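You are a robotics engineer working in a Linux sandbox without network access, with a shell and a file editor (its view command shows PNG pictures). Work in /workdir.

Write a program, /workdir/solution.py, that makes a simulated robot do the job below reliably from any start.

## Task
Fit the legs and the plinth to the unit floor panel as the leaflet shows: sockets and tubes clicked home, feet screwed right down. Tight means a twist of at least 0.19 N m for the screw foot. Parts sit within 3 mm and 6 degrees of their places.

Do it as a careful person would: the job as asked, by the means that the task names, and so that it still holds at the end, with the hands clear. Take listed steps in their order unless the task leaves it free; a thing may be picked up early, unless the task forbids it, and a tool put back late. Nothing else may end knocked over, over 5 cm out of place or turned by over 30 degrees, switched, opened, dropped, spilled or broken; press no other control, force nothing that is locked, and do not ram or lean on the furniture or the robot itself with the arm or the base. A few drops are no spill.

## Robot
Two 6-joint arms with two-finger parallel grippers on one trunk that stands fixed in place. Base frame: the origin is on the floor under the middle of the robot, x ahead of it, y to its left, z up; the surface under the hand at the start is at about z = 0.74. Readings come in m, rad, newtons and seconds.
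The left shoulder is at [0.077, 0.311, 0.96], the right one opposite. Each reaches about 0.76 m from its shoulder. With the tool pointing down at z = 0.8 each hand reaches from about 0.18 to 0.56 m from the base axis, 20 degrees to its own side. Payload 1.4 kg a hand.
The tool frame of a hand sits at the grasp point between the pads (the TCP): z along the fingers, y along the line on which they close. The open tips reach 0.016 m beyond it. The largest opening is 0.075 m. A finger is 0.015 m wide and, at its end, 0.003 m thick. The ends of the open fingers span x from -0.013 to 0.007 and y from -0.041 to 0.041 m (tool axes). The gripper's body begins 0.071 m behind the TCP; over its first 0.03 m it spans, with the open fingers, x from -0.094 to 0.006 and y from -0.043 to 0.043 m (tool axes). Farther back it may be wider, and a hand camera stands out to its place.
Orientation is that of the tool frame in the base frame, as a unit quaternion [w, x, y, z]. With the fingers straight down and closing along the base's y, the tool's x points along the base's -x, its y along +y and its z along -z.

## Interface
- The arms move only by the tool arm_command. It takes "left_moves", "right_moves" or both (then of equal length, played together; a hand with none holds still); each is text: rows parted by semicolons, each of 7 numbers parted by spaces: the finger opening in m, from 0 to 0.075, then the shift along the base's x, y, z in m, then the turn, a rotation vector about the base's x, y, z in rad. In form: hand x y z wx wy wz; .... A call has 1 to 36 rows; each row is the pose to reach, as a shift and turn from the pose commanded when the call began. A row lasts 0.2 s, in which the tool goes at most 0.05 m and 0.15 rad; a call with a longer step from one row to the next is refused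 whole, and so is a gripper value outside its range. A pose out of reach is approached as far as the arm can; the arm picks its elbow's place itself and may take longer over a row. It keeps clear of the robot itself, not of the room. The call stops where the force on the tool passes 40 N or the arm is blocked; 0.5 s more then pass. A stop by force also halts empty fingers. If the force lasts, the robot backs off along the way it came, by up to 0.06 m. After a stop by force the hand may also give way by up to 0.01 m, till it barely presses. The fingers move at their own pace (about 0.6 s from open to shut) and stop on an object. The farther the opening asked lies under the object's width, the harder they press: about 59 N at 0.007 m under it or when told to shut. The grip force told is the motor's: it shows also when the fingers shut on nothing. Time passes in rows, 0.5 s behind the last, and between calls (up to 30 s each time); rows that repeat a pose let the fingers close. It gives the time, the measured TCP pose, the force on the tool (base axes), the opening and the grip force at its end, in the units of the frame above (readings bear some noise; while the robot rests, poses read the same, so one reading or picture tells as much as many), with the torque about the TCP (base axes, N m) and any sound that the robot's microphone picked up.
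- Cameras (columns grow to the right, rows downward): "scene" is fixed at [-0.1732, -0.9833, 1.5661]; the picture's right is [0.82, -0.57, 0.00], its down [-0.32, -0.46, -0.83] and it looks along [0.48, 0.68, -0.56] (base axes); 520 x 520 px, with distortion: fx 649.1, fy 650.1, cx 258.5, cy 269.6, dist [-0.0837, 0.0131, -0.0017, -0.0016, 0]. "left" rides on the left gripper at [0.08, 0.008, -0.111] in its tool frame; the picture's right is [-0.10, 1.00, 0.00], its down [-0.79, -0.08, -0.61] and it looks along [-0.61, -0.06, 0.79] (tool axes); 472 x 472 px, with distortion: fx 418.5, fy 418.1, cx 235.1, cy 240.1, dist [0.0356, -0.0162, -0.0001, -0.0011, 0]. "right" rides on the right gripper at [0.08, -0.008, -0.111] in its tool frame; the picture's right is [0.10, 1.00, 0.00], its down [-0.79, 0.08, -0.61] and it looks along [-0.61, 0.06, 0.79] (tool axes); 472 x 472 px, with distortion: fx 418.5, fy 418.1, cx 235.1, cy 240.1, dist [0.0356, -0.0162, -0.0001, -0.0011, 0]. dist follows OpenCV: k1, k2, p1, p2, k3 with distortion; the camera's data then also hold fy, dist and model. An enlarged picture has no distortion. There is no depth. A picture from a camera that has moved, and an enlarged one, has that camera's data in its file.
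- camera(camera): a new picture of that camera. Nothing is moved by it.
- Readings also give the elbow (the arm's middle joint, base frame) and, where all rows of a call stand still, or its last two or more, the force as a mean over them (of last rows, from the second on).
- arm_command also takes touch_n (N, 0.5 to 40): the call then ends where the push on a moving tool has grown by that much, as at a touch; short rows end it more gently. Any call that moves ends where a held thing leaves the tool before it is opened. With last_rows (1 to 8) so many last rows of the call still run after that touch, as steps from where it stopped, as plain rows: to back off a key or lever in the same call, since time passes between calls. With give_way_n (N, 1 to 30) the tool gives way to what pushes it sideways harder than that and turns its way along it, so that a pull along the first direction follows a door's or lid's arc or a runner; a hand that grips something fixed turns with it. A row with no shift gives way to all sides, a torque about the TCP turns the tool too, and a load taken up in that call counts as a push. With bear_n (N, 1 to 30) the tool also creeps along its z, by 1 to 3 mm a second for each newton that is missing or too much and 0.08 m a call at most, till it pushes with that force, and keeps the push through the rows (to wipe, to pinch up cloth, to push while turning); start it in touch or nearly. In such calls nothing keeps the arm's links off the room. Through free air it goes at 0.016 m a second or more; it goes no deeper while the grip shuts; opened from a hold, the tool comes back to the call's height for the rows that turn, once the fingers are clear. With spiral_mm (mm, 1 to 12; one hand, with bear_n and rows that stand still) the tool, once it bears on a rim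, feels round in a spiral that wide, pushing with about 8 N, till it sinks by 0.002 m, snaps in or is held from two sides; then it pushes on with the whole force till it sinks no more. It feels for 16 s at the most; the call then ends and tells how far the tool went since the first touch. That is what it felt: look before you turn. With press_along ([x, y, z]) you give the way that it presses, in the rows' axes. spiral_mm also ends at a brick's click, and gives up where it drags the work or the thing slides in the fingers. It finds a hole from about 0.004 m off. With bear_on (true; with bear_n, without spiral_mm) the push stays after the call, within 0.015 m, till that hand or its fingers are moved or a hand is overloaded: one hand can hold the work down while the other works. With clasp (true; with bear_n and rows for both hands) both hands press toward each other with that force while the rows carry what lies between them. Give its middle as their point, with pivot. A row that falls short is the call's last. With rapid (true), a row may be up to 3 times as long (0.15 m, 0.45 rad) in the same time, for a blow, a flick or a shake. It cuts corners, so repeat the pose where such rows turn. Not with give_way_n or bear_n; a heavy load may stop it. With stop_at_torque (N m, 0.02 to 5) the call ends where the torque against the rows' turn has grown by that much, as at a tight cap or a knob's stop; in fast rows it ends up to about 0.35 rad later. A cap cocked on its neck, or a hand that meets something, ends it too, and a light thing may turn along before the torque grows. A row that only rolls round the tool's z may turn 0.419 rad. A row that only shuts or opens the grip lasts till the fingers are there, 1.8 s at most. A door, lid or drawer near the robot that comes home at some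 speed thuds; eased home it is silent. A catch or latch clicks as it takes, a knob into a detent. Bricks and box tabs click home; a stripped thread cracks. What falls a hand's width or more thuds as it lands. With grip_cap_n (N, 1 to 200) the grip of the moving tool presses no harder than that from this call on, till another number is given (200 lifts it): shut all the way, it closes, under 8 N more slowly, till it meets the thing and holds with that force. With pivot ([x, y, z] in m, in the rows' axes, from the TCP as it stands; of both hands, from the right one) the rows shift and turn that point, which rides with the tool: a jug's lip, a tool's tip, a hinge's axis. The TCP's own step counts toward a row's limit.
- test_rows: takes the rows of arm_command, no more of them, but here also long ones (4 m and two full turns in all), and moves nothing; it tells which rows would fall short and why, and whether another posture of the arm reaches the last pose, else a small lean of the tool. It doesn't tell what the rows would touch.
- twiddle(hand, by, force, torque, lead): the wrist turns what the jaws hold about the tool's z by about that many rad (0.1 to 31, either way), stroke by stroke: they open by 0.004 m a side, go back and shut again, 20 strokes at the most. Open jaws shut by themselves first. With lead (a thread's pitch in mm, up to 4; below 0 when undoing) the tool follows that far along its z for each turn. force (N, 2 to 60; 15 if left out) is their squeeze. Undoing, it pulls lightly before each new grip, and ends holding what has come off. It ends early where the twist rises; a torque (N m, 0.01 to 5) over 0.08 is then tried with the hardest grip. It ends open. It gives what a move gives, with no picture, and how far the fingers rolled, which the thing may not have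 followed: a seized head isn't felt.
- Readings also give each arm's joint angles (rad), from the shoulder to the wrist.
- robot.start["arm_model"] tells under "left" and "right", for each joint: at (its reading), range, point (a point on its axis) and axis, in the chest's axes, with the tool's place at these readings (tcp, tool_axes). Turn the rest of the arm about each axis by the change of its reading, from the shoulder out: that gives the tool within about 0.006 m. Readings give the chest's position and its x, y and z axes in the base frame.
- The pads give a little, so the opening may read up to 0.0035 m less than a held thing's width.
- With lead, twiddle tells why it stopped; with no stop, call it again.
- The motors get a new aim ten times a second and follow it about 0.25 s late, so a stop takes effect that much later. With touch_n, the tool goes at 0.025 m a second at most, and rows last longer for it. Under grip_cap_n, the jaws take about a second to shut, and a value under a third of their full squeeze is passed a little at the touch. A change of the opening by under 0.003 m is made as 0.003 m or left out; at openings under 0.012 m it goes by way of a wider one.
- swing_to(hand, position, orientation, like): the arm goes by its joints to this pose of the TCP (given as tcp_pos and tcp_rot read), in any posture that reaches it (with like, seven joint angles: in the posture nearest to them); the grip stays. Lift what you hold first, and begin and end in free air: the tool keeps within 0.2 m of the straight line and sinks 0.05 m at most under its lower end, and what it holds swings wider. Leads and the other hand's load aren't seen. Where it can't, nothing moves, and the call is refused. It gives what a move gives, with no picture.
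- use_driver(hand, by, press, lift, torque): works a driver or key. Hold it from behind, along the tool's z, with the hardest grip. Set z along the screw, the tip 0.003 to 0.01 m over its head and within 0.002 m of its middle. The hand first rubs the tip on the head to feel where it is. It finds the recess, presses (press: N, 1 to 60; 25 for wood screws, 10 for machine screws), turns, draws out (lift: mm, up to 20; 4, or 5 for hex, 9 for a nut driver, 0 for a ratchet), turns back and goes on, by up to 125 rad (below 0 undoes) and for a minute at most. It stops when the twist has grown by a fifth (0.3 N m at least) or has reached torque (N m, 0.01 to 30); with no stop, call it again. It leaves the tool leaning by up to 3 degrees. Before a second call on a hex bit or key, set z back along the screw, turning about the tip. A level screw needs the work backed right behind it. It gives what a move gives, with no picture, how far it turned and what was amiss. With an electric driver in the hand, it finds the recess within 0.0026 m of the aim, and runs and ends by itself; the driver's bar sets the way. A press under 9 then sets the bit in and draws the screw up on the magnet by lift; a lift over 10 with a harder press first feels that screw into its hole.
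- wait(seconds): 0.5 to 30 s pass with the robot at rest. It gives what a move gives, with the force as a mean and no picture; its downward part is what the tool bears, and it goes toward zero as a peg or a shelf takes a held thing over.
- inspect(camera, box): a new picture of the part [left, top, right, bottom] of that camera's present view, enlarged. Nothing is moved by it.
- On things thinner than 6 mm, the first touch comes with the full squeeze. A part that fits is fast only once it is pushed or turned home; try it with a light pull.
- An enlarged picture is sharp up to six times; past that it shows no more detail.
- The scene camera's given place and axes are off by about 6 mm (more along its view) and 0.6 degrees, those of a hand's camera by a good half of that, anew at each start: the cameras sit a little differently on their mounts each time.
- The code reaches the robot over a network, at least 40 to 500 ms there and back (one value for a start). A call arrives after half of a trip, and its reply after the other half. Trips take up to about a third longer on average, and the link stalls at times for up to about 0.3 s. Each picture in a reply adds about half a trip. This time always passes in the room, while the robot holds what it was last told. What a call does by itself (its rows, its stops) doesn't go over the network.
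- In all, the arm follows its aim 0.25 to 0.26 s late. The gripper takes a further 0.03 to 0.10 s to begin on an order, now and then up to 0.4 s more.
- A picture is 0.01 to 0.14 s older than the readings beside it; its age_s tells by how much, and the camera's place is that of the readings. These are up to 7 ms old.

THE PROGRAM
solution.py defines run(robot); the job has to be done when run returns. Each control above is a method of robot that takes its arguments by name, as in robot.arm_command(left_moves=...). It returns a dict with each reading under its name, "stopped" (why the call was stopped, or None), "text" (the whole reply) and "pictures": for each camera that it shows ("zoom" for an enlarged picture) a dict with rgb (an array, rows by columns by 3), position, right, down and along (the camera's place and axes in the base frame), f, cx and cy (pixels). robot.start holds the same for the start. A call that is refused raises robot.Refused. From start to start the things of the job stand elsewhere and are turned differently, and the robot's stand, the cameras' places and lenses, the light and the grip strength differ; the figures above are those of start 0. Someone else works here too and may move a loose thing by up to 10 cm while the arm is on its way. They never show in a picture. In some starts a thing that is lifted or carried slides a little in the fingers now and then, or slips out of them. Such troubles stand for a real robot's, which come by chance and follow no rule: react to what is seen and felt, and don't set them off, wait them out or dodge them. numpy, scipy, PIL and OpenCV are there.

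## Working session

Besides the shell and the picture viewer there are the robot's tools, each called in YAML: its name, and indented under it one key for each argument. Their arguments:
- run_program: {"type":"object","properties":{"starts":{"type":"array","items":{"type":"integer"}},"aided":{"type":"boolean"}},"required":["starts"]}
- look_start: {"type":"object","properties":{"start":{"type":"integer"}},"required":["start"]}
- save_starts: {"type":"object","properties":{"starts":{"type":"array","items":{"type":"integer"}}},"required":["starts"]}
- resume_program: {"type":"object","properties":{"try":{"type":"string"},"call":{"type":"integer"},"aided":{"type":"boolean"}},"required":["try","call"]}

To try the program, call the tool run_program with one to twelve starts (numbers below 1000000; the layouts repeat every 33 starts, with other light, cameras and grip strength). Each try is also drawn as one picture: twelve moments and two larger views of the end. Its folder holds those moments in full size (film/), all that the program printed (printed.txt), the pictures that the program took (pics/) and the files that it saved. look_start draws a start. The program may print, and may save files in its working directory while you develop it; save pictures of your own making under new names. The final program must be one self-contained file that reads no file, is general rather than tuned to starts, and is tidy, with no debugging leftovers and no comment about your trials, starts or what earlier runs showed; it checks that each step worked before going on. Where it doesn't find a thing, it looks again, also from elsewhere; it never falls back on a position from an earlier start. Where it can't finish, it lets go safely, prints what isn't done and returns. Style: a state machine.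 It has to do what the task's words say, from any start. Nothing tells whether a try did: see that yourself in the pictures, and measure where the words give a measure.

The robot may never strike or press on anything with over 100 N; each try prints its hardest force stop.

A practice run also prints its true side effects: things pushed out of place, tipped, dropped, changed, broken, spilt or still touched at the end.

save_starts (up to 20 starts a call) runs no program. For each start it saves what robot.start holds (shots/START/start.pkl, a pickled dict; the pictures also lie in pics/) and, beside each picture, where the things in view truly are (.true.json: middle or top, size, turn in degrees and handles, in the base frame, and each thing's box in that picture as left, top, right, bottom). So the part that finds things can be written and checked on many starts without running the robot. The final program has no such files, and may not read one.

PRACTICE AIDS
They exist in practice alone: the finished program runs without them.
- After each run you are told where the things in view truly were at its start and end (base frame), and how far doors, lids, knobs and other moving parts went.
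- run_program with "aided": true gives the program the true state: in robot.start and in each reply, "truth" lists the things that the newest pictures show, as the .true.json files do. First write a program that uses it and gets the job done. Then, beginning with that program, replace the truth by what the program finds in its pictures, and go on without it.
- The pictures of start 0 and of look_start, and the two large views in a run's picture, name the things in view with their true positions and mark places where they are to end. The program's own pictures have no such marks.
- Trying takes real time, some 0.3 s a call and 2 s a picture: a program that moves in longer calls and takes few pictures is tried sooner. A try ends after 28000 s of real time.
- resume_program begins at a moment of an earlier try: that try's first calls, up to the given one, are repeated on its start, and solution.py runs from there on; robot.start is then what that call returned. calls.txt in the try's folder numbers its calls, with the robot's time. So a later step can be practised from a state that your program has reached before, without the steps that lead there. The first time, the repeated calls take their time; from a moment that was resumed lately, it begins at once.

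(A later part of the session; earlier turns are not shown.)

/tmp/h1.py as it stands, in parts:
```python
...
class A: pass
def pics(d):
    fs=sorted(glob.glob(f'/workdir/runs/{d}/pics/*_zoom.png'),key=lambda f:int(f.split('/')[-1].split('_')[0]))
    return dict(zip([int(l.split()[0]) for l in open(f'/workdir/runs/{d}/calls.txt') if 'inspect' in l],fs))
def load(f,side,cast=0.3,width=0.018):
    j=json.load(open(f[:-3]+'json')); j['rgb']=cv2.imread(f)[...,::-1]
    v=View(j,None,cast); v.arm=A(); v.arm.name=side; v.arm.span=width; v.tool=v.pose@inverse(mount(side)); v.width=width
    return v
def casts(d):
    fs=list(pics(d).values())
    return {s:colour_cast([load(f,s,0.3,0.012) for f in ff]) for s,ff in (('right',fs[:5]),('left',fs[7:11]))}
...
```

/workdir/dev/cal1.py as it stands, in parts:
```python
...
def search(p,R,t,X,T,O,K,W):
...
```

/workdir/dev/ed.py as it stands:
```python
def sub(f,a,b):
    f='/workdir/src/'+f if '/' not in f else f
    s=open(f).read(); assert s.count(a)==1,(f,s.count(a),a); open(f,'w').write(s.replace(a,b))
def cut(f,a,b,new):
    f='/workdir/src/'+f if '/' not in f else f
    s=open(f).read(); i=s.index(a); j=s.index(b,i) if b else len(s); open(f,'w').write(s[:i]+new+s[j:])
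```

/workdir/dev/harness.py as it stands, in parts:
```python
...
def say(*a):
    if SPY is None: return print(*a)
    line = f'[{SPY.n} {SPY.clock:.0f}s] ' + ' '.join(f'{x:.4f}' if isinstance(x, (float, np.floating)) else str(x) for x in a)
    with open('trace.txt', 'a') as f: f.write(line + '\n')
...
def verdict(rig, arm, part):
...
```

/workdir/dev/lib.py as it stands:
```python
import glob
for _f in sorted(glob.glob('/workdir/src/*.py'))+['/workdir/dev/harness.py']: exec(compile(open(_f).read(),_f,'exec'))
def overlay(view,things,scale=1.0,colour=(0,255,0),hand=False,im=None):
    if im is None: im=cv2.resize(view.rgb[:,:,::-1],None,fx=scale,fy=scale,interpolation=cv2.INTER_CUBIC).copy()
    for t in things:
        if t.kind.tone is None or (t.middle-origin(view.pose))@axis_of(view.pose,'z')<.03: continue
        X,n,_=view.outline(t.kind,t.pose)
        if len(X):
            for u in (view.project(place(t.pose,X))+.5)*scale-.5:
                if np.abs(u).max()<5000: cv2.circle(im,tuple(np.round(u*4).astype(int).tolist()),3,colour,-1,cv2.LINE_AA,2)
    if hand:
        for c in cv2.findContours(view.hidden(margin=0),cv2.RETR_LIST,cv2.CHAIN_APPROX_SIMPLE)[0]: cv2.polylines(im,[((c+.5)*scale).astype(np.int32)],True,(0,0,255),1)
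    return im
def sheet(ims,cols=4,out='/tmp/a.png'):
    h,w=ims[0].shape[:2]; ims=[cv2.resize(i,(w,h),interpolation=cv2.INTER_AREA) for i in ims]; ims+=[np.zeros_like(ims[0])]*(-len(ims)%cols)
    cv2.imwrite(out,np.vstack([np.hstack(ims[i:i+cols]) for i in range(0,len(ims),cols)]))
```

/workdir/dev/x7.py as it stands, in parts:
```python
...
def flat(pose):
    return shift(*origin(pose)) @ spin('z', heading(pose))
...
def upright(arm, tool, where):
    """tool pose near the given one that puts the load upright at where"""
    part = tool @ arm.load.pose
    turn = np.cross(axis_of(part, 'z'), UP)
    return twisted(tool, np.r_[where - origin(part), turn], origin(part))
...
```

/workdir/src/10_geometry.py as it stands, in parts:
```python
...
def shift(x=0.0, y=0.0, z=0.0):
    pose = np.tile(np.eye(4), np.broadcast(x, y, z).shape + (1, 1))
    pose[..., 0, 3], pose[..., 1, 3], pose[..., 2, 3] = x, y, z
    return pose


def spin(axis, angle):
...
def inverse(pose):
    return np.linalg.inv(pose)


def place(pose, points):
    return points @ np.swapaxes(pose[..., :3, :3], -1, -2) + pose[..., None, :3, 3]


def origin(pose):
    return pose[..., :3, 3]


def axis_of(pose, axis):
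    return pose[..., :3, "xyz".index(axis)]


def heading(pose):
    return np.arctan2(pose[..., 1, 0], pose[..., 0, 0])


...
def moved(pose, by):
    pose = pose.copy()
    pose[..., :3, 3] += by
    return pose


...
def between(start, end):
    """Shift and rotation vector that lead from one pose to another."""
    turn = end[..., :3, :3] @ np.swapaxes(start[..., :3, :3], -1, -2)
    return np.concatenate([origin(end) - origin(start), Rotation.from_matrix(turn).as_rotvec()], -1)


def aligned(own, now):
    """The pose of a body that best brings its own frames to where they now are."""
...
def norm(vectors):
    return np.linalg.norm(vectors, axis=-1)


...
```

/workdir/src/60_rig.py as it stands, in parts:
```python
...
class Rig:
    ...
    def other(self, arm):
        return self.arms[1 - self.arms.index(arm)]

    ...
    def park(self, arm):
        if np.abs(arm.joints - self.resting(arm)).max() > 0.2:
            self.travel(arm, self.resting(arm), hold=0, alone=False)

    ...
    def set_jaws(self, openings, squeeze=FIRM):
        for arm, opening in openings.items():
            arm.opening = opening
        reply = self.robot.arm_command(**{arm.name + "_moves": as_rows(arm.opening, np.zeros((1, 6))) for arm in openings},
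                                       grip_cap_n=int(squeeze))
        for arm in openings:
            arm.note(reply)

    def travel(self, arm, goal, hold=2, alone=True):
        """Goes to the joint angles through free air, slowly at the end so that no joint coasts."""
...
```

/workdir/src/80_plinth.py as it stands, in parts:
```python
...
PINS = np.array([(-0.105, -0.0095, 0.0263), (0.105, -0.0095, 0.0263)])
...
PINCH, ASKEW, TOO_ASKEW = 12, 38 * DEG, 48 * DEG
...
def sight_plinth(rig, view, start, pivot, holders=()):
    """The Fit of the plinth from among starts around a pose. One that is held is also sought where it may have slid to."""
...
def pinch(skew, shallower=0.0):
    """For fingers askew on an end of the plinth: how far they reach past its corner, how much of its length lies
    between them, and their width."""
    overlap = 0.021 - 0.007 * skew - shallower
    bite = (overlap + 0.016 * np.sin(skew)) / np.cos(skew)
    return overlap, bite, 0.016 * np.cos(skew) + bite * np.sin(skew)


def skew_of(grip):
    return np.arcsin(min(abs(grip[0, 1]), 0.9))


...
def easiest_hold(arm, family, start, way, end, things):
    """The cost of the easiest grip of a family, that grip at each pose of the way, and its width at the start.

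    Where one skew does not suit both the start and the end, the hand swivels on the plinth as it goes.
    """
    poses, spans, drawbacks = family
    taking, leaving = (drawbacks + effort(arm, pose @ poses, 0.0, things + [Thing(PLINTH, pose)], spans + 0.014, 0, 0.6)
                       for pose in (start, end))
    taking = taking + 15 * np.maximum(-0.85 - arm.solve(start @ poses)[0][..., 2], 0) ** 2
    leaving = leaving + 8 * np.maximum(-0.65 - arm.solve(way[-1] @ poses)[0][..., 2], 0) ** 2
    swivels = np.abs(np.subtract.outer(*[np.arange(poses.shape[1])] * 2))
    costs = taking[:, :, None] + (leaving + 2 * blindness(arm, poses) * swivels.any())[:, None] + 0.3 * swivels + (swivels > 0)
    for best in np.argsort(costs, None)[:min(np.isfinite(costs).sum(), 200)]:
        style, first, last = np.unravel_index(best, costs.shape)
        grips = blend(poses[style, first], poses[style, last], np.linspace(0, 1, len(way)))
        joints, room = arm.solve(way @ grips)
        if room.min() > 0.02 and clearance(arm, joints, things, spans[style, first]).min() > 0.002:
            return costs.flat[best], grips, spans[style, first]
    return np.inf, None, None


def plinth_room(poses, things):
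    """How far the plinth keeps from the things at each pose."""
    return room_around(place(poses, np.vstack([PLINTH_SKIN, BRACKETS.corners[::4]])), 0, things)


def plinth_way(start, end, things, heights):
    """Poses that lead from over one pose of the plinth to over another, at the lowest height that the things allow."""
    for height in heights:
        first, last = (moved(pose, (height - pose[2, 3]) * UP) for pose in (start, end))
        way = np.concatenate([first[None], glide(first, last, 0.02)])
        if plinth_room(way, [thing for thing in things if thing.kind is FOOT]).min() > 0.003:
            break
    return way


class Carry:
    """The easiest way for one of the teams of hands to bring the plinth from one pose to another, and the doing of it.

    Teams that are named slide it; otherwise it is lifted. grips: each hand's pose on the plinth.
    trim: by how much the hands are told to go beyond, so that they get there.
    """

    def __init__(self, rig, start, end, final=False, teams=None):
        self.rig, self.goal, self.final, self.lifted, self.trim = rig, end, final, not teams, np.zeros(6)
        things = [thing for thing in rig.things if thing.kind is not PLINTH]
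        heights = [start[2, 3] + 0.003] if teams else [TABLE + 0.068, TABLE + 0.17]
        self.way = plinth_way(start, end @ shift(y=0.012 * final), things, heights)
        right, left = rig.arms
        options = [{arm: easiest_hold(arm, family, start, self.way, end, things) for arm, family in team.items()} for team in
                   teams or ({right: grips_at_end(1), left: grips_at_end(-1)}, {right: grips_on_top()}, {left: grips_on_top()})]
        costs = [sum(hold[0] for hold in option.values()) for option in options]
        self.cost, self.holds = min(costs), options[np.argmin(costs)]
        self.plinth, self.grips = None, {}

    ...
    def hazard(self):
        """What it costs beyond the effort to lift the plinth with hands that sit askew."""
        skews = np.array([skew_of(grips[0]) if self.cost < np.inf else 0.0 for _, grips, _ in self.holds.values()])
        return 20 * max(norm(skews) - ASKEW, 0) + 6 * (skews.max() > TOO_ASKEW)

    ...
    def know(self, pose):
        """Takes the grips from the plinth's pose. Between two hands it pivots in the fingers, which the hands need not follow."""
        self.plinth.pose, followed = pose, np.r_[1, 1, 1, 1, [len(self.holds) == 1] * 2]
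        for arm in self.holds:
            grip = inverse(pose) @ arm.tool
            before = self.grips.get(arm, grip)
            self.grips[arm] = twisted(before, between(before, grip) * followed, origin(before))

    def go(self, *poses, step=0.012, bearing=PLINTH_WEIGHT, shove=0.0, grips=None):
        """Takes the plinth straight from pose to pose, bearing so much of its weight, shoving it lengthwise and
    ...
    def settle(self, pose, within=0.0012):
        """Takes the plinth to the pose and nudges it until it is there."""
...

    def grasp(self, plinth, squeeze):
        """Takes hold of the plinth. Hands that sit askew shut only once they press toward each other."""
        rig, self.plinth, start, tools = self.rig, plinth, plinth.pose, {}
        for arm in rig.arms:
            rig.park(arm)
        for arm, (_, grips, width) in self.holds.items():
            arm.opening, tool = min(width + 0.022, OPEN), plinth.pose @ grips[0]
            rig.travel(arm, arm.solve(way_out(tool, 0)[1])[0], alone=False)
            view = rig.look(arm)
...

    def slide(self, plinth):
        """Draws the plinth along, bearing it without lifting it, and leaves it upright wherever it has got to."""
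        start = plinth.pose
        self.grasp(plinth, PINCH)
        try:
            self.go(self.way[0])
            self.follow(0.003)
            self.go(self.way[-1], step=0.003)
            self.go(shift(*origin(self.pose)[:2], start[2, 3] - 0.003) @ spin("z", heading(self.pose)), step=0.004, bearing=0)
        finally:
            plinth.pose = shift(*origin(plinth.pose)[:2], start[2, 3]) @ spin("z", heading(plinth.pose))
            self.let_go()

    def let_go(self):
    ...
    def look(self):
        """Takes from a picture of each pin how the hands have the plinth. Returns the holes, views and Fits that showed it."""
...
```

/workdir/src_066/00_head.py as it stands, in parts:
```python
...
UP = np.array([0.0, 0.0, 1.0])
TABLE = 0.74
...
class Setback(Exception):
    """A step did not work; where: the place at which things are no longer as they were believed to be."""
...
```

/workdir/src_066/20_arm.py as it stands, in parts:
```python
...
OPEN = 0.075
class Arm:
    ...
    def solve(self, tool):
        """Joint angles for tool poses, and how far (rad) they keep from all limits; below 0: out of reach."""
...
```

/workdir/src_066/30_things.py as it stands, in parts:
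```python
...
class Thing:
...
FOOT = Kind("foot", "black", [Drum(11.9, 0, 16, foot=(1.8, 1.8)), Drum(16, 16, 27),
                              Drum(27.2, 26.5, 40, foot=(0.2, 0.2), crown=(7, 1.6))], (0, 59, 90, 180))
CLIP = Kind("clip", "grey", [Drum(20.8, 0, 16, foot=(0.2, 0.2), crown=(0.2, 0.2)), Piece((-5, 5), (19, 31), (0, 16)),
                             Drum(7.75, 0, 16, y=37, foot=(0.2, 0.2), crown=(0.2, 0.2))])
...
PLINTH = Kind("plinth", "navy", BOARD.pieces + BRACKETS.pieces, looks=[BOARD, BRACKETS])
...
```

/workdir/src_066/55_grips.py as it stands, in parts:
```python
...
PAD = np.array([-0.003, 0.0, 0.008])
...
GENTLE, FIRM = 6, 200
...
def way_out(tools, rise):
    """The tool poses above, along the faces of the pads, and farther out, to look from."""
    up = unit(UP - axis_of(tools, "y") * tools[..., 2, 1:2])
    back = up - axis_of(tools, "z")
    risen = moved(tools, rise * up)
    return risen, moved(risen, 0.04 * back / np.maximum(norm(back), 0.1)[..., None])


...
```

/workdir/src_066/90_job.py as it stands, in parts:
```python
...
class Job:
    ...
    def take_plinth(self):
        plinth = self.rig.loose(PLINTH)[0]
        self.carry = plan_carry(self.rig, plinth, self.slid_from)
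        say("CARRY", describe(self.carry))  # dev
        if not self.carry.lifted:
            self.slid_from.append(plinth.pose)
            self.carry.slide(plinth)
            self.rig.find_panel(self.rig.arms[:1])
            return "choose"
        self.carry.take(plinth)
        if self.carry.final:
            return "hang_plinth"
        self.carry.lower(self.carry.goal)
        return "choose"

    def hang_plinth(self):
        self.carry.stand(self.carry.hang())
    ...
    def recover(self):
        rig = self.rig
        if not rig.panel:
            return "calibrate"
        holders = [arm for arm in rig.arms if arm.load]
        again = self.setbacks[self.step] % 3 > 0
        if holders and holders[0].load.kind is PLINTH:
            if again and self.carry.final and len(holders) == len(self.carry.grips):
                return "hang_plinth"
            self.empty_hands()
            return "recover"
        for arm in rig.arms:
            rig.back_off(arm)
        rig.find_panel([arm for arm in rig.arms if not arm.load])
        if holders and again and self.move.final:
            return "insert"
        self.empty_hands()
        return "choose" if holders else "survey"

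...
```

View /tmp/a.png

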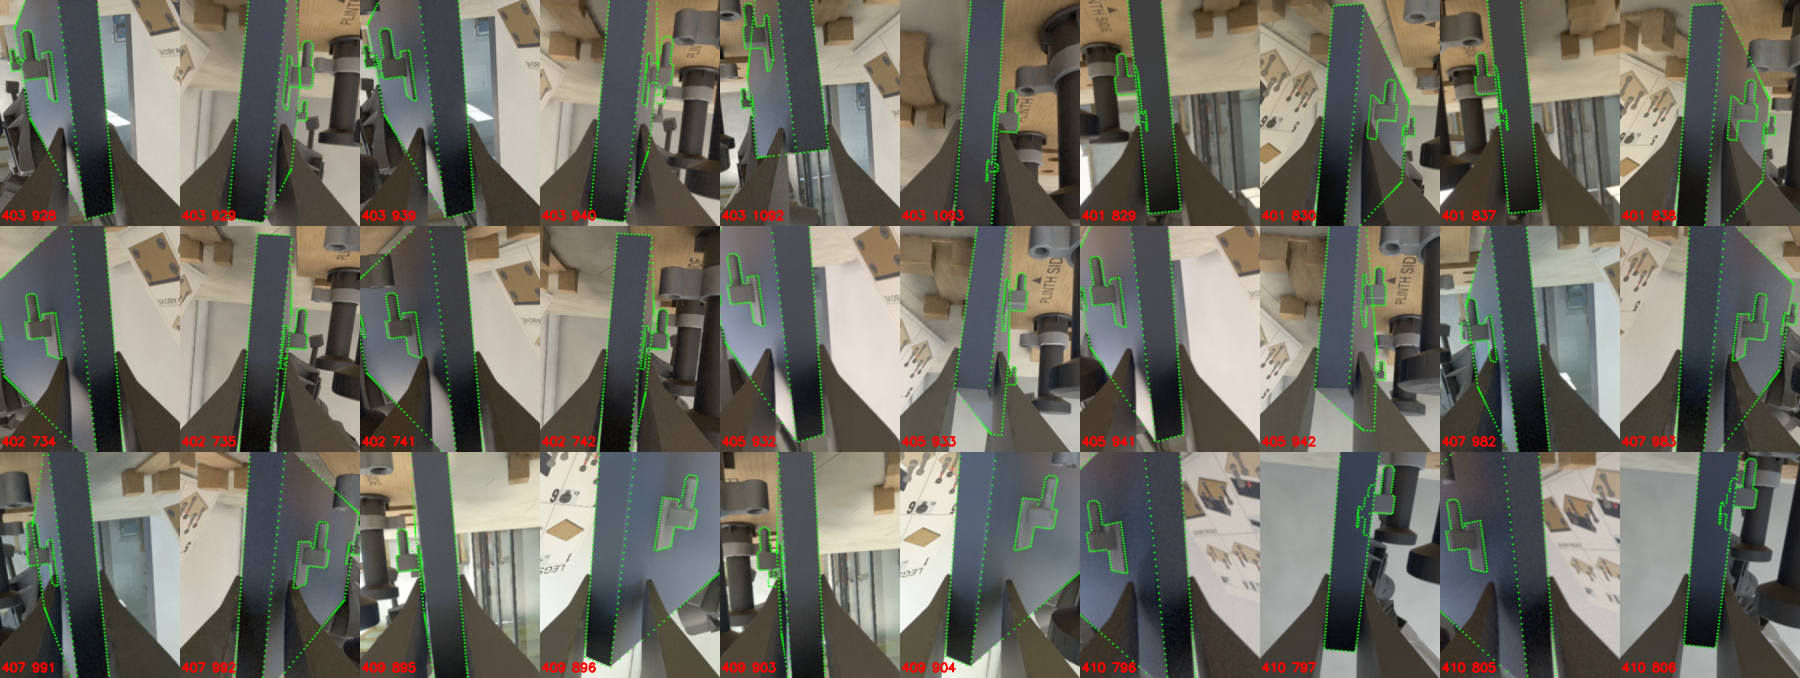

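```bash
cd /workdir && export OMP_NUM_THREADS=1 && cat > /tmp/h5.py <<'P'
__name__='x'
exec(open('/tmp/h1.py').read())
class R:
    def fitted(s): return []
out=pickle.load(open(sys.argv[1],'rb'))[1]; C={}; rng=np.random.default_rng(1)
for (d,n,hole),true in out.items():
    P=pics(d); C[d]=C.get(d) or casts(d); side=('left','right')[hole]
    v=load(P[n+hole],side,C[d][side]); v.arm.tool=v.tool; far=A(); far.tool=true@shift(0.14*(1-2*hole),0.008+rng.normal()*0.005,0.09)@shift(*-PAD)
    ends=np.array([shift(-0.14,0,0.09),shift(0.14,0,0.09)]); row=[]
    for own,oth in ((0,0),(0.036,0),(0,0.036)):
        drop=(own,oth) if hole==0 else (oth,own)
        start=true@aligned(ends,[moved(e,z*UP+rng.normal(size=3)*0.002) for e,z in zip(ends,drop)])@shift(z=0.09)@spin('x',rng.normal()*0.02)@shift(z=-0.09)
        f=sight_plinth(R(),v,start,place(start,PINS)[hole],[v.arm,far])
        row.append(f"{((place(inverse(true)@f.pose,PINS)-PINS)[hole]*1e3).round().astype(int)} {f.share:.2f}")
    print(d[-3:],n+hole,*row,flush=True)
P
(python3 /tmp/h5.py /tmp/p1.pkl > /tmp/o1 2>&1 & python3 /tmp/h5.py /tmp/p2.pkl > /tmp/o2 2>&1; wait); cat /tmp/o1 /tmp/o2
```

```text
403 928 [-1  0  0] 0.85 [0 0 0] 0.81 [0 0 0] 0.80
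403 929 [0 0 0] 0.64 [0 0 0] 0.65 [-3  0  0] 0.56
403 939 [-1  0  0] 0.80 [0 0 0] 0.77 [0 0 0] 0.77
403 940 [0 0 0] 0.53 [0 0 0] 0.54 [-3  0  3] 0.57
403 1092 [0 0 0] 0.76 [0 0 0] 0.75 [0 0 0] 0.75
403 1093 [0 0 0] 0.63 [0 0 0] 0.64 [-1  0  1] 0.64
401 829 [0 0 0] 0.70 [0 0 0] 0.69 [2 0 3] 0.70
401 830 [0 0 0] 0.71 [ 2 -1  1] 0.75 [0 0 0] 0.73
401 837 [0 0 0] 0.69 [0 0 0] 0.67 [ 4  0 -1] 0.68
401 838 [0 0 0] 0.66 [1 0 0] 0.64 [-4  1  0] 0.56
402 734 [0 0 0] 0.82 [0 0 0] 0.81 [0 0 0] 0.81
402 735 [0 0 0] 0.74 [0 0 0] 0.73 [-3  0  3] 0.65
402 741 [0 0 0] 0.70 [0 0 0] 0.69 [0 0 0] 0.67
402 742 [ 1 -2  0] 0.60 [0 0 0] 0.66 [-1  0  3] 0.59
405 932 [0 0 0] 0.69 [0 0 0] 0.68 [0 0 0] 0.67
405 933 [-1  0 -1] 0.67 [0 0 0] 0.69 [-1  0  0] 0.69
405 941 [-1  0  0] 0.63 [0 0 0] 0.63 [0 0 0] 0.63
405 942 [0 0 0] 0.66 [0 0 0] 0.67 [-4  0 -1] 0.62
407 982 [0 0 0] 0.77 [-1  0  0] 0.77 [3 0 0] 0.57
407 983 [-1  0  0] 0.69 [0 0 0] 0.70 [0 0 0] 0.70
407 991 [-1  0  0] 0.72 [0 0 0] 0.65 [1 0 0] 0.58
407 992 [0 0 0] 0.67 [0 0 0] 0.66 [0 0 0] 0.66
409 895 [3 0 0] 0.68 [  5   2 -10] 0.71 [3 0 0] 0.72
409 896 [0 0 0] 0.69 [0 0 0] 0.69 [0 0 0] 0.70
409 903 [-2  0  0] 0.67 [-2 -1  0] 0.64 [1 0 0] 0.70
409 904 [0 0 0] 0.72 [0 0 0] 0.69 [0 0 0] 0.70
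410 796 [1 1 0] 0.68 [0 0 0] 0.67 [0 0 0] 0.66
410 797 [0 0 0] 0.69 [2 0 0] 0.59 [0 0 0] 0.62
410 805 [1 0 0] 0.62 [0 0 0] 0.62 [0 0 0] 0.61
410 806 [ 2  0 -1] 0.69 [0 0 0] 0.70 [-5  0  0] 0.61
```

```bash
cd /workdir && python3 - <<'P'
import glob,re,numpy as np
for f in sorted(glob.glob('runs/06[045]_*/trace.txt')):
    z=[];c=[]
    for l in open(f):
        if 'CARRY' in l: c.append(' '.join(re.findall(r'h0\.(\d+) t\d+ m(\S+)',l)and[f'{a}/{b}' for a,b in re.findall(r'h0\.(\d+) t\d+ m(\S+)',l)])); z=[]
        m=re.search(r'carried \[.*?\] \[(.*?)\]',l)
        if m: z.append([float(x) for x in m[1].split()])
    if z: z=np.array(z); print(f[5:17],c[-1],'z',z[0,2],z[:,2].min(),'pitch',np.abs(z[:,3]).max(),end=' || ')
P
echo; cat dev/x53.py; sed -n '/^def truly/,/^def /p;/^def run/,$p' dev/harness.py
```

```text
060_start212 085/5>5 085/30>30 z -0.0 -2.0 pitch 11.0 || 060_start213 098/35>35 098/30>30 z 0.0 -1.0 pitch 17.0 || 060_start214 074/5>5 076/35>25 z 2.0 -2.0 pitch 52.0 || 060_start215 070/20>20 089/10>10 z -3.0 -3.0 pitch 14.0 || 060_start216 069/25>25 069/5>5 z -1.0 -1.0 pitch 8.0 || 060_start217 100/40>30 086/25>25 z -0.0 -7.0 pitch 89.0 || 060_start218 069/10>10 070/20>20 z -1.0 -2.0 pitch 10.0 || 060_start219 098/30>30 090/10>10 z 4.0 4.0 pitch 17.0 || 060_start220 076/5>5 074/5>5 z -0.0 -0.0 pitch 9.0 || 060_start221 086/25>25 077/15>15 z -2.0 -2.0 pitch 18.0 || 060_start222 085/10>10 085/20>20 z 2.0 1.0 pitch 13.0 || 060_start229 086/50>25 100/30>30 z -6.0 -6.0 pitch 3.0 || 064_start114 110/30>30 086/35>25 z -1.0 -3.0 pitch 34.0 || 064_start130 100/35>35 086/30>30 z -2.0 -2.0 pitch 6.0 || 064_start163 086/40>30 086/25>25 z 2.0 -1.0 pitch 19.0 || 064_start180 109/50>30 113/50>50 z -4.0 -4.0 pitch 47.0 || 064_start196 100/30>30 086/35>30 z 4.0 -3.0 pitch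 22.0 || 064_start229 100/35>35 086/30>30 z -1.0 -3.0 pitch 64.0 || 064_start48/ 085/35>30 101/30>30 z 1.0 1.0 pitch 18.0 || 064_start64/ 086/40>30 086/30>30 z -1.0 -6.0 pitch 34.0 || 064_start81/ 098/30>30 098/25>25 z -1.0 -2.0 pitch 38.0 || 064_start97/ 100/35>35 086/30>30 z -2.0 -2.0 pitch 11.0 || 065_start223 076/45>20 069/5>5 z -1.0 -1.0 pitch 12.0 || 065_start224 076/5>5 096/15>15 z 1.0 1.0 pitch 8.0 || 065_start226 084/10>10 085/25>25 z -0.0 -0.0 pitch 14.0 || 065_start227 086/15>15 076/30>30 z -2.0 -2.0 pitch 4.0 || 065_start228 070/20>20 090/5>5 z -0.0 -1.0 pitch 6.0 || 065_start230 069/20>20 085/30>30 z 1.0 -4.0 pitch 27.0 || 065_start231 085/35>30 086/20>20 z -3.0 -3.0 pitch 24.0 || 065_start232 086/40>25 067/15>15 z -0.0 -4.0 pitch 64.0 || 065_start234 098/45>30 090/5>5 z -2.0 -2.0 pitch 31.0 || 065_start246 100/30>30 086/25>25 z -0.0 -3.0 pitch 25.0 || 065_start262 100/50>35 086/40>40 z 3.0 3.0 pitch 230.0 || 
# plinth carry only, with virtual legs
START = int(os.path.basename(os.getcwd()).split('start')[1]) if 'start' in os.getcwd() else -1
def body(robot):
    pass
    job = Job(robot); rig = job.rig
    while job.state != 'choose': job.advance()
    pass
    for kind, hole in STEPS[:-1]:
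        t = Thing(kind, rig.seat(kind, hole)); t.seat, t.home = (kind, hole), True; rig.things.append(t)
    job.step = STEPS[-1]
    while job.state not in ('hang_plinth', 'done', 'finish') and job.setbacks[job.step] < 3:
        if job.state == 'choose':
            if not rig.loose(PLINTH): break
            try: look_at_plinth(rig, rig.loose(PLINTH)[0]); job.state = 'take_plinth'
            except Setback as e: job.doubtful = e.where; job.state = 'survey'; job.setbacks[job.step] += 1
            dump((job, robot.n), f'ck_{robot.n:04d}_choose.pkl')
        job.advance()
    say('RESULT', job.state)
    if job.state == 'hang_plinth':
        job.carry.settle(moved(job.carry.goal @ shift(y=0.012), (PIN_DEPTH + HOVER + 0.005) * UP), 0.003)
        job.carry.look(); verdict(rig, rig.arms[0], Thing(PLINTH, job.carry.pose))
        job.carry.settle(moved(job.carry.goal @ shift(y=0.006), (PIN_DEPTH + 0.007) * UP), 0.003); job.carry.look(); job.carry.settle(moved(job.carry.goal, (PIN_DEPTH + 0.007) * UP)); verdict(rig, rig.arms[0], Thing(PLINTH, job.carry.pose))
        say('GRIPS', [(round(a.width, 4), origin(g).round(3), round(skew_of(g) / DEG)) for a, g in job.carry.grips.items()])
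PARAMS = [(0.007, 0.003), (0.004, 0.003)]
def run(robot): dev_run(robot, body)
def truly(carry, label):
    if not SPY.truth: return
    seen = []
    for arm in carry.rig.arms:
        carry.rig.look(arm); seen += SPY.truth
    tp = (true_things(seen, 'panel') or [SPY.tp])[0]; P = inverse(shift(*tp['centre'][:2], 0.758) @ spin('z', tp['yaw'] * DEG))
    at = lambda t: place(P, np.array([t['centre']]))[0] * 1e3
    out = {('clip', int(at(t)[0] > 0)) if 'clip' in t['name'] else ('a', 0): t for t in true_things(seen, 'plinth') if 'stand' not in t['name']}
    say('  TRULY', label, *[f"| clip{k[1]} z{at(t)[2]-32:.0f} yaw {t['yaw']-tp['yaw']:.0f} tilt {t['tilt']}" if k[0] == 'clip' else f"{(at(t)-(0,95.3,60)).round(1)} tilt {t['tilt']}" for k, t in sorted(out.items(), key=lambda a: a[0])])
def describe(c):
def run(robot): dev_run(robot, job_body)
```

```bash
cd /workdir && export OMP_NUM_THREADS=1 && python3 - <<'P'
exec(open('dev/ed.py').read())
f='80_plinth.py'
sub(f,'''The cost of the easiest grip of a family, that grip at each pose of the way, and its width at the start.''','''The cost of the easiest grip of a family, and that grip at each pose of the way.''')
sub(f,'''            return costs.flat[best], grips, spans[style, first]
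    return np.inf, None, None
''','''            return costs.flat[best], grips
    return np.inf, None
''')
sub(f,'''        if plinth_room(way, [thing for thing in things if thing.kind is FOOT]).min() > 0.003:
            break
''','''        feet, clips = ([thing for thing in things if thing.kind is kind] for kind in (FOOT, CLIP))
        if plinth_room(way, feet).min() > 0.003 and plinth_room(way, clips).min() > 0.009:
            break
''')
sub(f,'[TABLE + 0.068, TABLE + 0.17]','TABLE + np.array([0.054, 0.068, 0.17])')
sub(f,'''    trim: by how much the hands are told to go beyond, so that they get there.
''','''    stage: how far along the way it is. trim: by how much the hands are told to go beyond, so that they get there.
''')
sub(f,'self.plinth, self.grips = None, {}','self.plinth, self.grips, self.stage = None, {}, 0')
sub(f,'else 0.0 for _, grips, _ in self.holds.values()','else 0.0 for _, grips in self.holds.values()')
cut(f,'    def grasp(self, plinth, squeeze):','    def slide(self, plinth):','''    def planned(self, arm):
        """The arm's grip for this stage of the way, and the width of its fingers in it."""
        grip = self.holds[arm][1][self.stage]
        return grip, pinch(skew_of(grip))[2]

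    def close_on(self, pose, tools, squeeze):
        """Takes open hands to their tool poses on the plinth, and shuts them. Returns whether all of them got hold.

        Hands that sit askew shut only once they press toward each other.
        """
        rig, plans = self.rig, {arm: self.planned(arm) for arm in tools}
        for arm, tool in tools.items():
            rig.slide(arm, way_out(tool, 0)[1], tool, step=0.008)
            arm.push = np.zeros(6)
            for within in (0.002, 0.006):
                rig.settle(arm, tool, within)
        missed = [arm for arm, tool in tools.items() if norm(origin(arm.tool - tool)) > 0.012]
        if not missed:
            rig.set_jaws({arm: (width + 0.008) * (skew_of(grip) > ASKEW) for arm, (grip, width) in plans.items()}, squeeze)
            missed = [arm for arm, (_, width) in plans.items()
                      if not arm.opening and not max(0.012, width - 0.012) < arm.width < width + 0.01]
        say("  shut", [(round(arm.width, 4), round(float(plans[arm][1]), 4), (between(tools[arm], arm.tool) * 1e3).round(0)) for arm in tools])  # dev
        self.know(pose)
        for arm in missed:
            arm.failures.append(tools[arm])
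        if missed:
            return False
        self.go(pose, bearing=0)
        say("  clasped", [(round(arm.width, 4), (between(tools[arm], arm.tool) * 1e3).round(0)) for arm in tools])  # dev
        for arm in tools:
            arm.load, arm.held_width = Thing(PLINTH, inverse(self.grips[arm])), 0.016
        if any(arm.opening for arm in tools):
            self.go(pose, bearing=0)
        return True

    def grasp(self, plinth, squeeze):
        """Takes hold of the plinth, each hand after a look at it."""
        rig, self.plinth, tools = self.rig, plinth, {}
        for arm in rig.arms:
            rig.park(arm)
        for arm in self.holds:
            grip, width = self.planned(arm)
            arm.opening, tool = min(width + 0.022, OPEN), plinth.pose @ grip
            rig.travel(arm, arm.solve(way_out(tool, 0)[1])[0], alone=False)
            fit = sight_plinth(rig, rig.look(arm), plinth.pose, origin(tool))
            if fit.share < 0.4:
                raise Setback("the plinth is not where it was", plinth.middle)
            tools[arm] = moved(tool, origin(fit.pose @ grip - tool))
        if not self.close_on(plinth.pose, tools, squeeze):
            self.let_go()
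            raise Setback("the plinth was missed", plinth.middle)

    def catch(self, arm):
        """Takes hold again of an end that has sunk out of the arm's fingers, while the other hand keeps the plinth upright."""
        rig, holder, (grip, width) = self.rig, self.rig.other(arm), self.planned(arm)
        held = self.grips[holder]
        level = spin("z", heading(self.plinth.pose))
        tool = moved(level, origin(holder.tool - level @ held)) @ grip
        rig.set_jaws({arm: min(width + 0.022, OPEN)})
        arm.push, self.trim, self.grips[arm] = None, np.zeros(6), grip
        rig.slide(arm, way_out(tool, 0)[1], step=0.008)
        view, fits = rig.look(arm), []
        for aside in (0, -0.02, 0.02):
            sunk = aligned([grip, held], [moved(tool, aside * axis_of(level, "y") - 0.02 * UP), holder.tool])
            fits.append(sight_plinth(rig, view, sunk, origin(sunk @ grip), [holder]))
        fit = max(fits, key=lambda fit: fit.matched)
        tool = moved(tool, origin(fit.pose @ grip - tool))
        pose = aligned([grip, held], [tool, holder.tool])
        self.know(pose)
        if fit.share < 0.45 or arm.solve(tool)[1] < 0 or not self.close_on(pose, {arm: tool}, PINCH):
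            raise Setback("the plinth's end was not caught", self.plinth.middle)

    def take(self, plinth):
        start = plinth.pose
        self.grasp(plinth, PINCH if len(self.holds) > 1 else FIRM)
        self.go(start)
        verdict(self.rig, self.rig.arms[0], Thing(PLINTH, self.pose))  # dev
        self.go(moved(start, 0.015 * UP), self.way[0], step=0.006)

    def take_again(self):
        """Lifts the plinth level from wherever it has got to, with all the hands that had it."""
        for arm in self.holds:
            if not arm.load:
                self.catch(arm)
        self.go(shift(*origin(self.pose)[:2], self.way[0, 2, 3]) @ spin("z", heading(self.pose)), step=0.006)

    def follow(self, step):
        """Takes the plinth along the rest of the way, and looks at it where it may have shifted in the fingers."""
        for k in range(self.stage + 1, len(self.way)):
            self.stage, pose = k, self.way[k]
            self.go(pose, step=step, grips={arm: grips[k] @ inverse(grips[k - 1]) @ self.grips[arm]
                                            for arm, (_, grips) in self.holds.items()})
            say("  carried", [round(arm.width, 4) for arm in self.grips], (between(pose, self.pose) * 1e3).round(0))  # dev
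            if len(self.grips) > 1 and (not self.lifted or abs(self.pose[2, 3] - pose[2, 3]) > 0.007 or k == len(self.way) - 1):
                self.look()

''')
f='90_job.py'
sub(f,'''        self.carry.take(plinth)
        if self.carry.final:
''','''        self.carry.take(plinth)
        return "carry_plinth"

    def carry_plinth(self):
        self.carry.follow(0.008)
        if self.carry.final:
''')
sub(f,'''            if again and self.carry.final and len(holders) == len(self.carry.grips):
                return "hang_plinth"
''','''            if again:
                self.carry.take_again()
                return "carry_plinth"
''')
P
sed -n '/^def describe/,/^def /p;/^def verdict/,/^def /p' dev/harness.py | cut -c1-420; grep -n "holds" src/*.py | cut -c1-150; cat /tmp/t8.py
```

```text
def verdict(rig, arm, part):
    if not SPY.truth: return
    rig.look(arm); tp = true_things(SPY.truth, 'panel')
    if tp: SPY.tp = tp[0]
    tp = getattr(SPY, 'tp', None)
    if tp is None: return
    P = shift(*tp['centre'][:2], 0.758) @ spin('z', tp['yaw'] * DEG); want = place(inverse(rig.panel.pose), part.middle[None])[0]
    c = [(norm(place(inverse(P), np.array([t['centre']]))[0] - want), t) for t in SPY.truth if part.kind.name in t['name']]
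    if c:
        t = min(c, key=lambda a: a[0])[1]; say('  TRUE', t['name'], ((place(inverse(P), np.array([t['centre']]))[0] - want) * 1e3).round(1), 'yaw', round(t['yaw'] - tp['yaw']), 'tilt', t['tilt'], 'panel', tp['centre'][:2], tp['yaw'])
def truly(carry, label):
def describe(c):
    sk = lambda g: f"{np.degrees(np.arcsin(abs(g[0,1]))):.0f}"
    return ' | '.join(f"{a.name} x{g[0][0,3]:.2f} h{g[0][2,3]:.3f} t{lean_of(g[0]@spin('x',np.pi))/DEG:.0f} m{sk(g[0])}>{sk(g[-1])} blind{blindness(a,g[-1]):.1f}" for a, (_, g, _) in c.holds.items()) + f' cost {c.cost:.1f} z{c.way[0,2,3]:.2f} {"final" if c.final else "rest"}'
def job_body(robot):
src/80_plinth.py:266:        self.cost, self.holds = min(costs), options[np.argmin(costs)]
src/80_plinth.py:272:        skews = np.array([skew_of(grips[0]) if self.cost < np.inf else 0.0 for _, grips in self.holds.values()])
src/80_plinth.py:282:        self.plinth.pose, followed = pose, np.r_[1, 1, 1, 1, [len(self.holds) == 1] * 2]
src/80_plinth.py:283:        for arm in self.holds:
src/80_plinth.py:323:        grip = self.holds[arm][1][self.stage]
src/80_plinth.py:361:        for arm in self.holds:
src/80_plinth.py:395:        self.grasp(plinth, PINCH if len(self.holds) > 1 else FIRM)
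src/80_plinth.py:402:        for arm in self.holds:
src/80_plinth.py:412:                                            for arm, (_, grips) in self.holds.items()})
src/80_plinth.py:628:    holder, = carry.holds
exec(open('/workdir/dev/lib.py').read())
import re,time
for run in sys.argv[1:]:
  slid=[]
  for ck in sorted(glob.glob(f'/workdir/runs/{run}/ck_*choose*')):
    job = undump(ck)[0]; rig = job.rig
    if job.undone()[:1] != STEPS[-1:] or not rig.loose(PLINTH) or len(slid)>1: continue
    [a.__dict__.setdefault("failures",[]) for a in job.rig.arms]
    p = rig.loose(PLINTH)[0]; seat = rig.seat(PLINTH, 0); t=time.time()
    a = plan_carry(rig, p, slid); slid.append(p.pose); b = Carry(rig, a.goal, seat, True)
    print(run, (between(p.pose, a.goal)[[0,1,5]]*1e3).round(), *[re.sub(r'x-?0\.\d+ |blind...|right|left', '', describe(c)) if c.cost < np.inf else None for c in (a, b)[:2-a.final]], round(time.time()-t), sep='  ')
```

```bash
cd /workdir && wc -l src/* && grep -n "^def \|^class \|    def " src/80_plinth.py && grep -n "holds" dev/harness.py
```

```text
    22 src/00_head.py
   102 src/10_geometry.py
   209 src/20_arm.py
    87 src/30_things.py
   296 src/40_vision.py
   198 src/45_finding.py
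   141 src/50_planner.py
   205 src/55_grips.py
   201 src/60_rig.py
    90 src/65_calibration.py
   186 src/70_handling.py
   189 src/72_fitting.py
    92 src/75_screwing.py
   643 src/80_plinth.py
   245 src/90_job.py
  2906 total
14:def beside_fingers(pose, arm, seen_at):
21:def sight_plinth(rig, view, start, pivot, holders=()):
23:    def merit(fit):
42:def sight_leg(rig, views, hole):
52:def peer_at_clip(rig, hole, facing=np.zeros(3)):
59:def turn_of(rig, clip):
63:def eye_offsets(rig):
68:def worst_turn(rig):
73:def sight_clip(rig, clip):
100:def blocks_clips(rig, plinth):
106:def parking(rig):
111:def turn_clip(rig, clip):
142:def look_at_plinth(rig, plinth):
148:def pin_miss(rig, view, hole, plinth):
162:def sight_pin(rig, hole, plinth):
178:def pinch(skew, shallower=0.0):
186:def skew_of(grip):
190:def grips_at_end(side):
200:def grips_on_top(places=(0,), drawback=2):
206:def blindness(arm, grips):
213:def easiest_hold(arm, family, start, way, end, things):
234:def plinth_room(poses, things):
239:def plinth_way(start, end, things, heights):
250:class Carry:
257:    def __init__(self, rig, start, end, final=False, teams=None):
270:    def hazard(self):
276:    def pose(self):
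280:    def know(self, pose):
288:    def go(self, *poses, step=0.012, bearing=PLINTH_WEIGHT, shove=0.0, grips=None):
311:    def settle(self, pose, within=0.0012):
321:    def planned(self, arm):
326:    def close_on(self, pose, tools, squeeze):
356:    def grasp(self, plinth, squeeze):
373:    def catch(self, arm):
393:    def take(self, plinth):
400:    def take_again(self):
407:    def follow(self, step):
417:    def slide(self, plinth):
430:    def let_go(self):
439:    def look(self):
455:    def lower(self, rest):
465:    def sight(self):
484:    def over(self, points, offsets):
491:    def misses(self, eyes):
495:    def swing(self, eyes, offsets, holes):
504:    def draw(self, pose):
512:    def hover(self):
522:    def hang(self):
564:    def rock(self, pose):
569:    def stand(self, eyes):
589:def poses_nearer(rig, pose):
598:def plan_carry(rig, plinth, slid_from):
622:def set_straight(rig, plinth):
86:    return ' | '.join(f"{a.name} x{g[0][0,3]:.2f} h{g[0][2,3]:.3f} t{lean_of(g[0]@spin('x',np.pi))/DEG:.0f} m{sk(g[0])}>{sk(g[-1])} blind{blindness(a,g[-1]):.1f}" for a, (_, g, _) in c.holds.items()) + f' cost {c.cost:.1f} z{c.way[0,2,3]:.2f} {"final" if c.final else "rest"}'
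```

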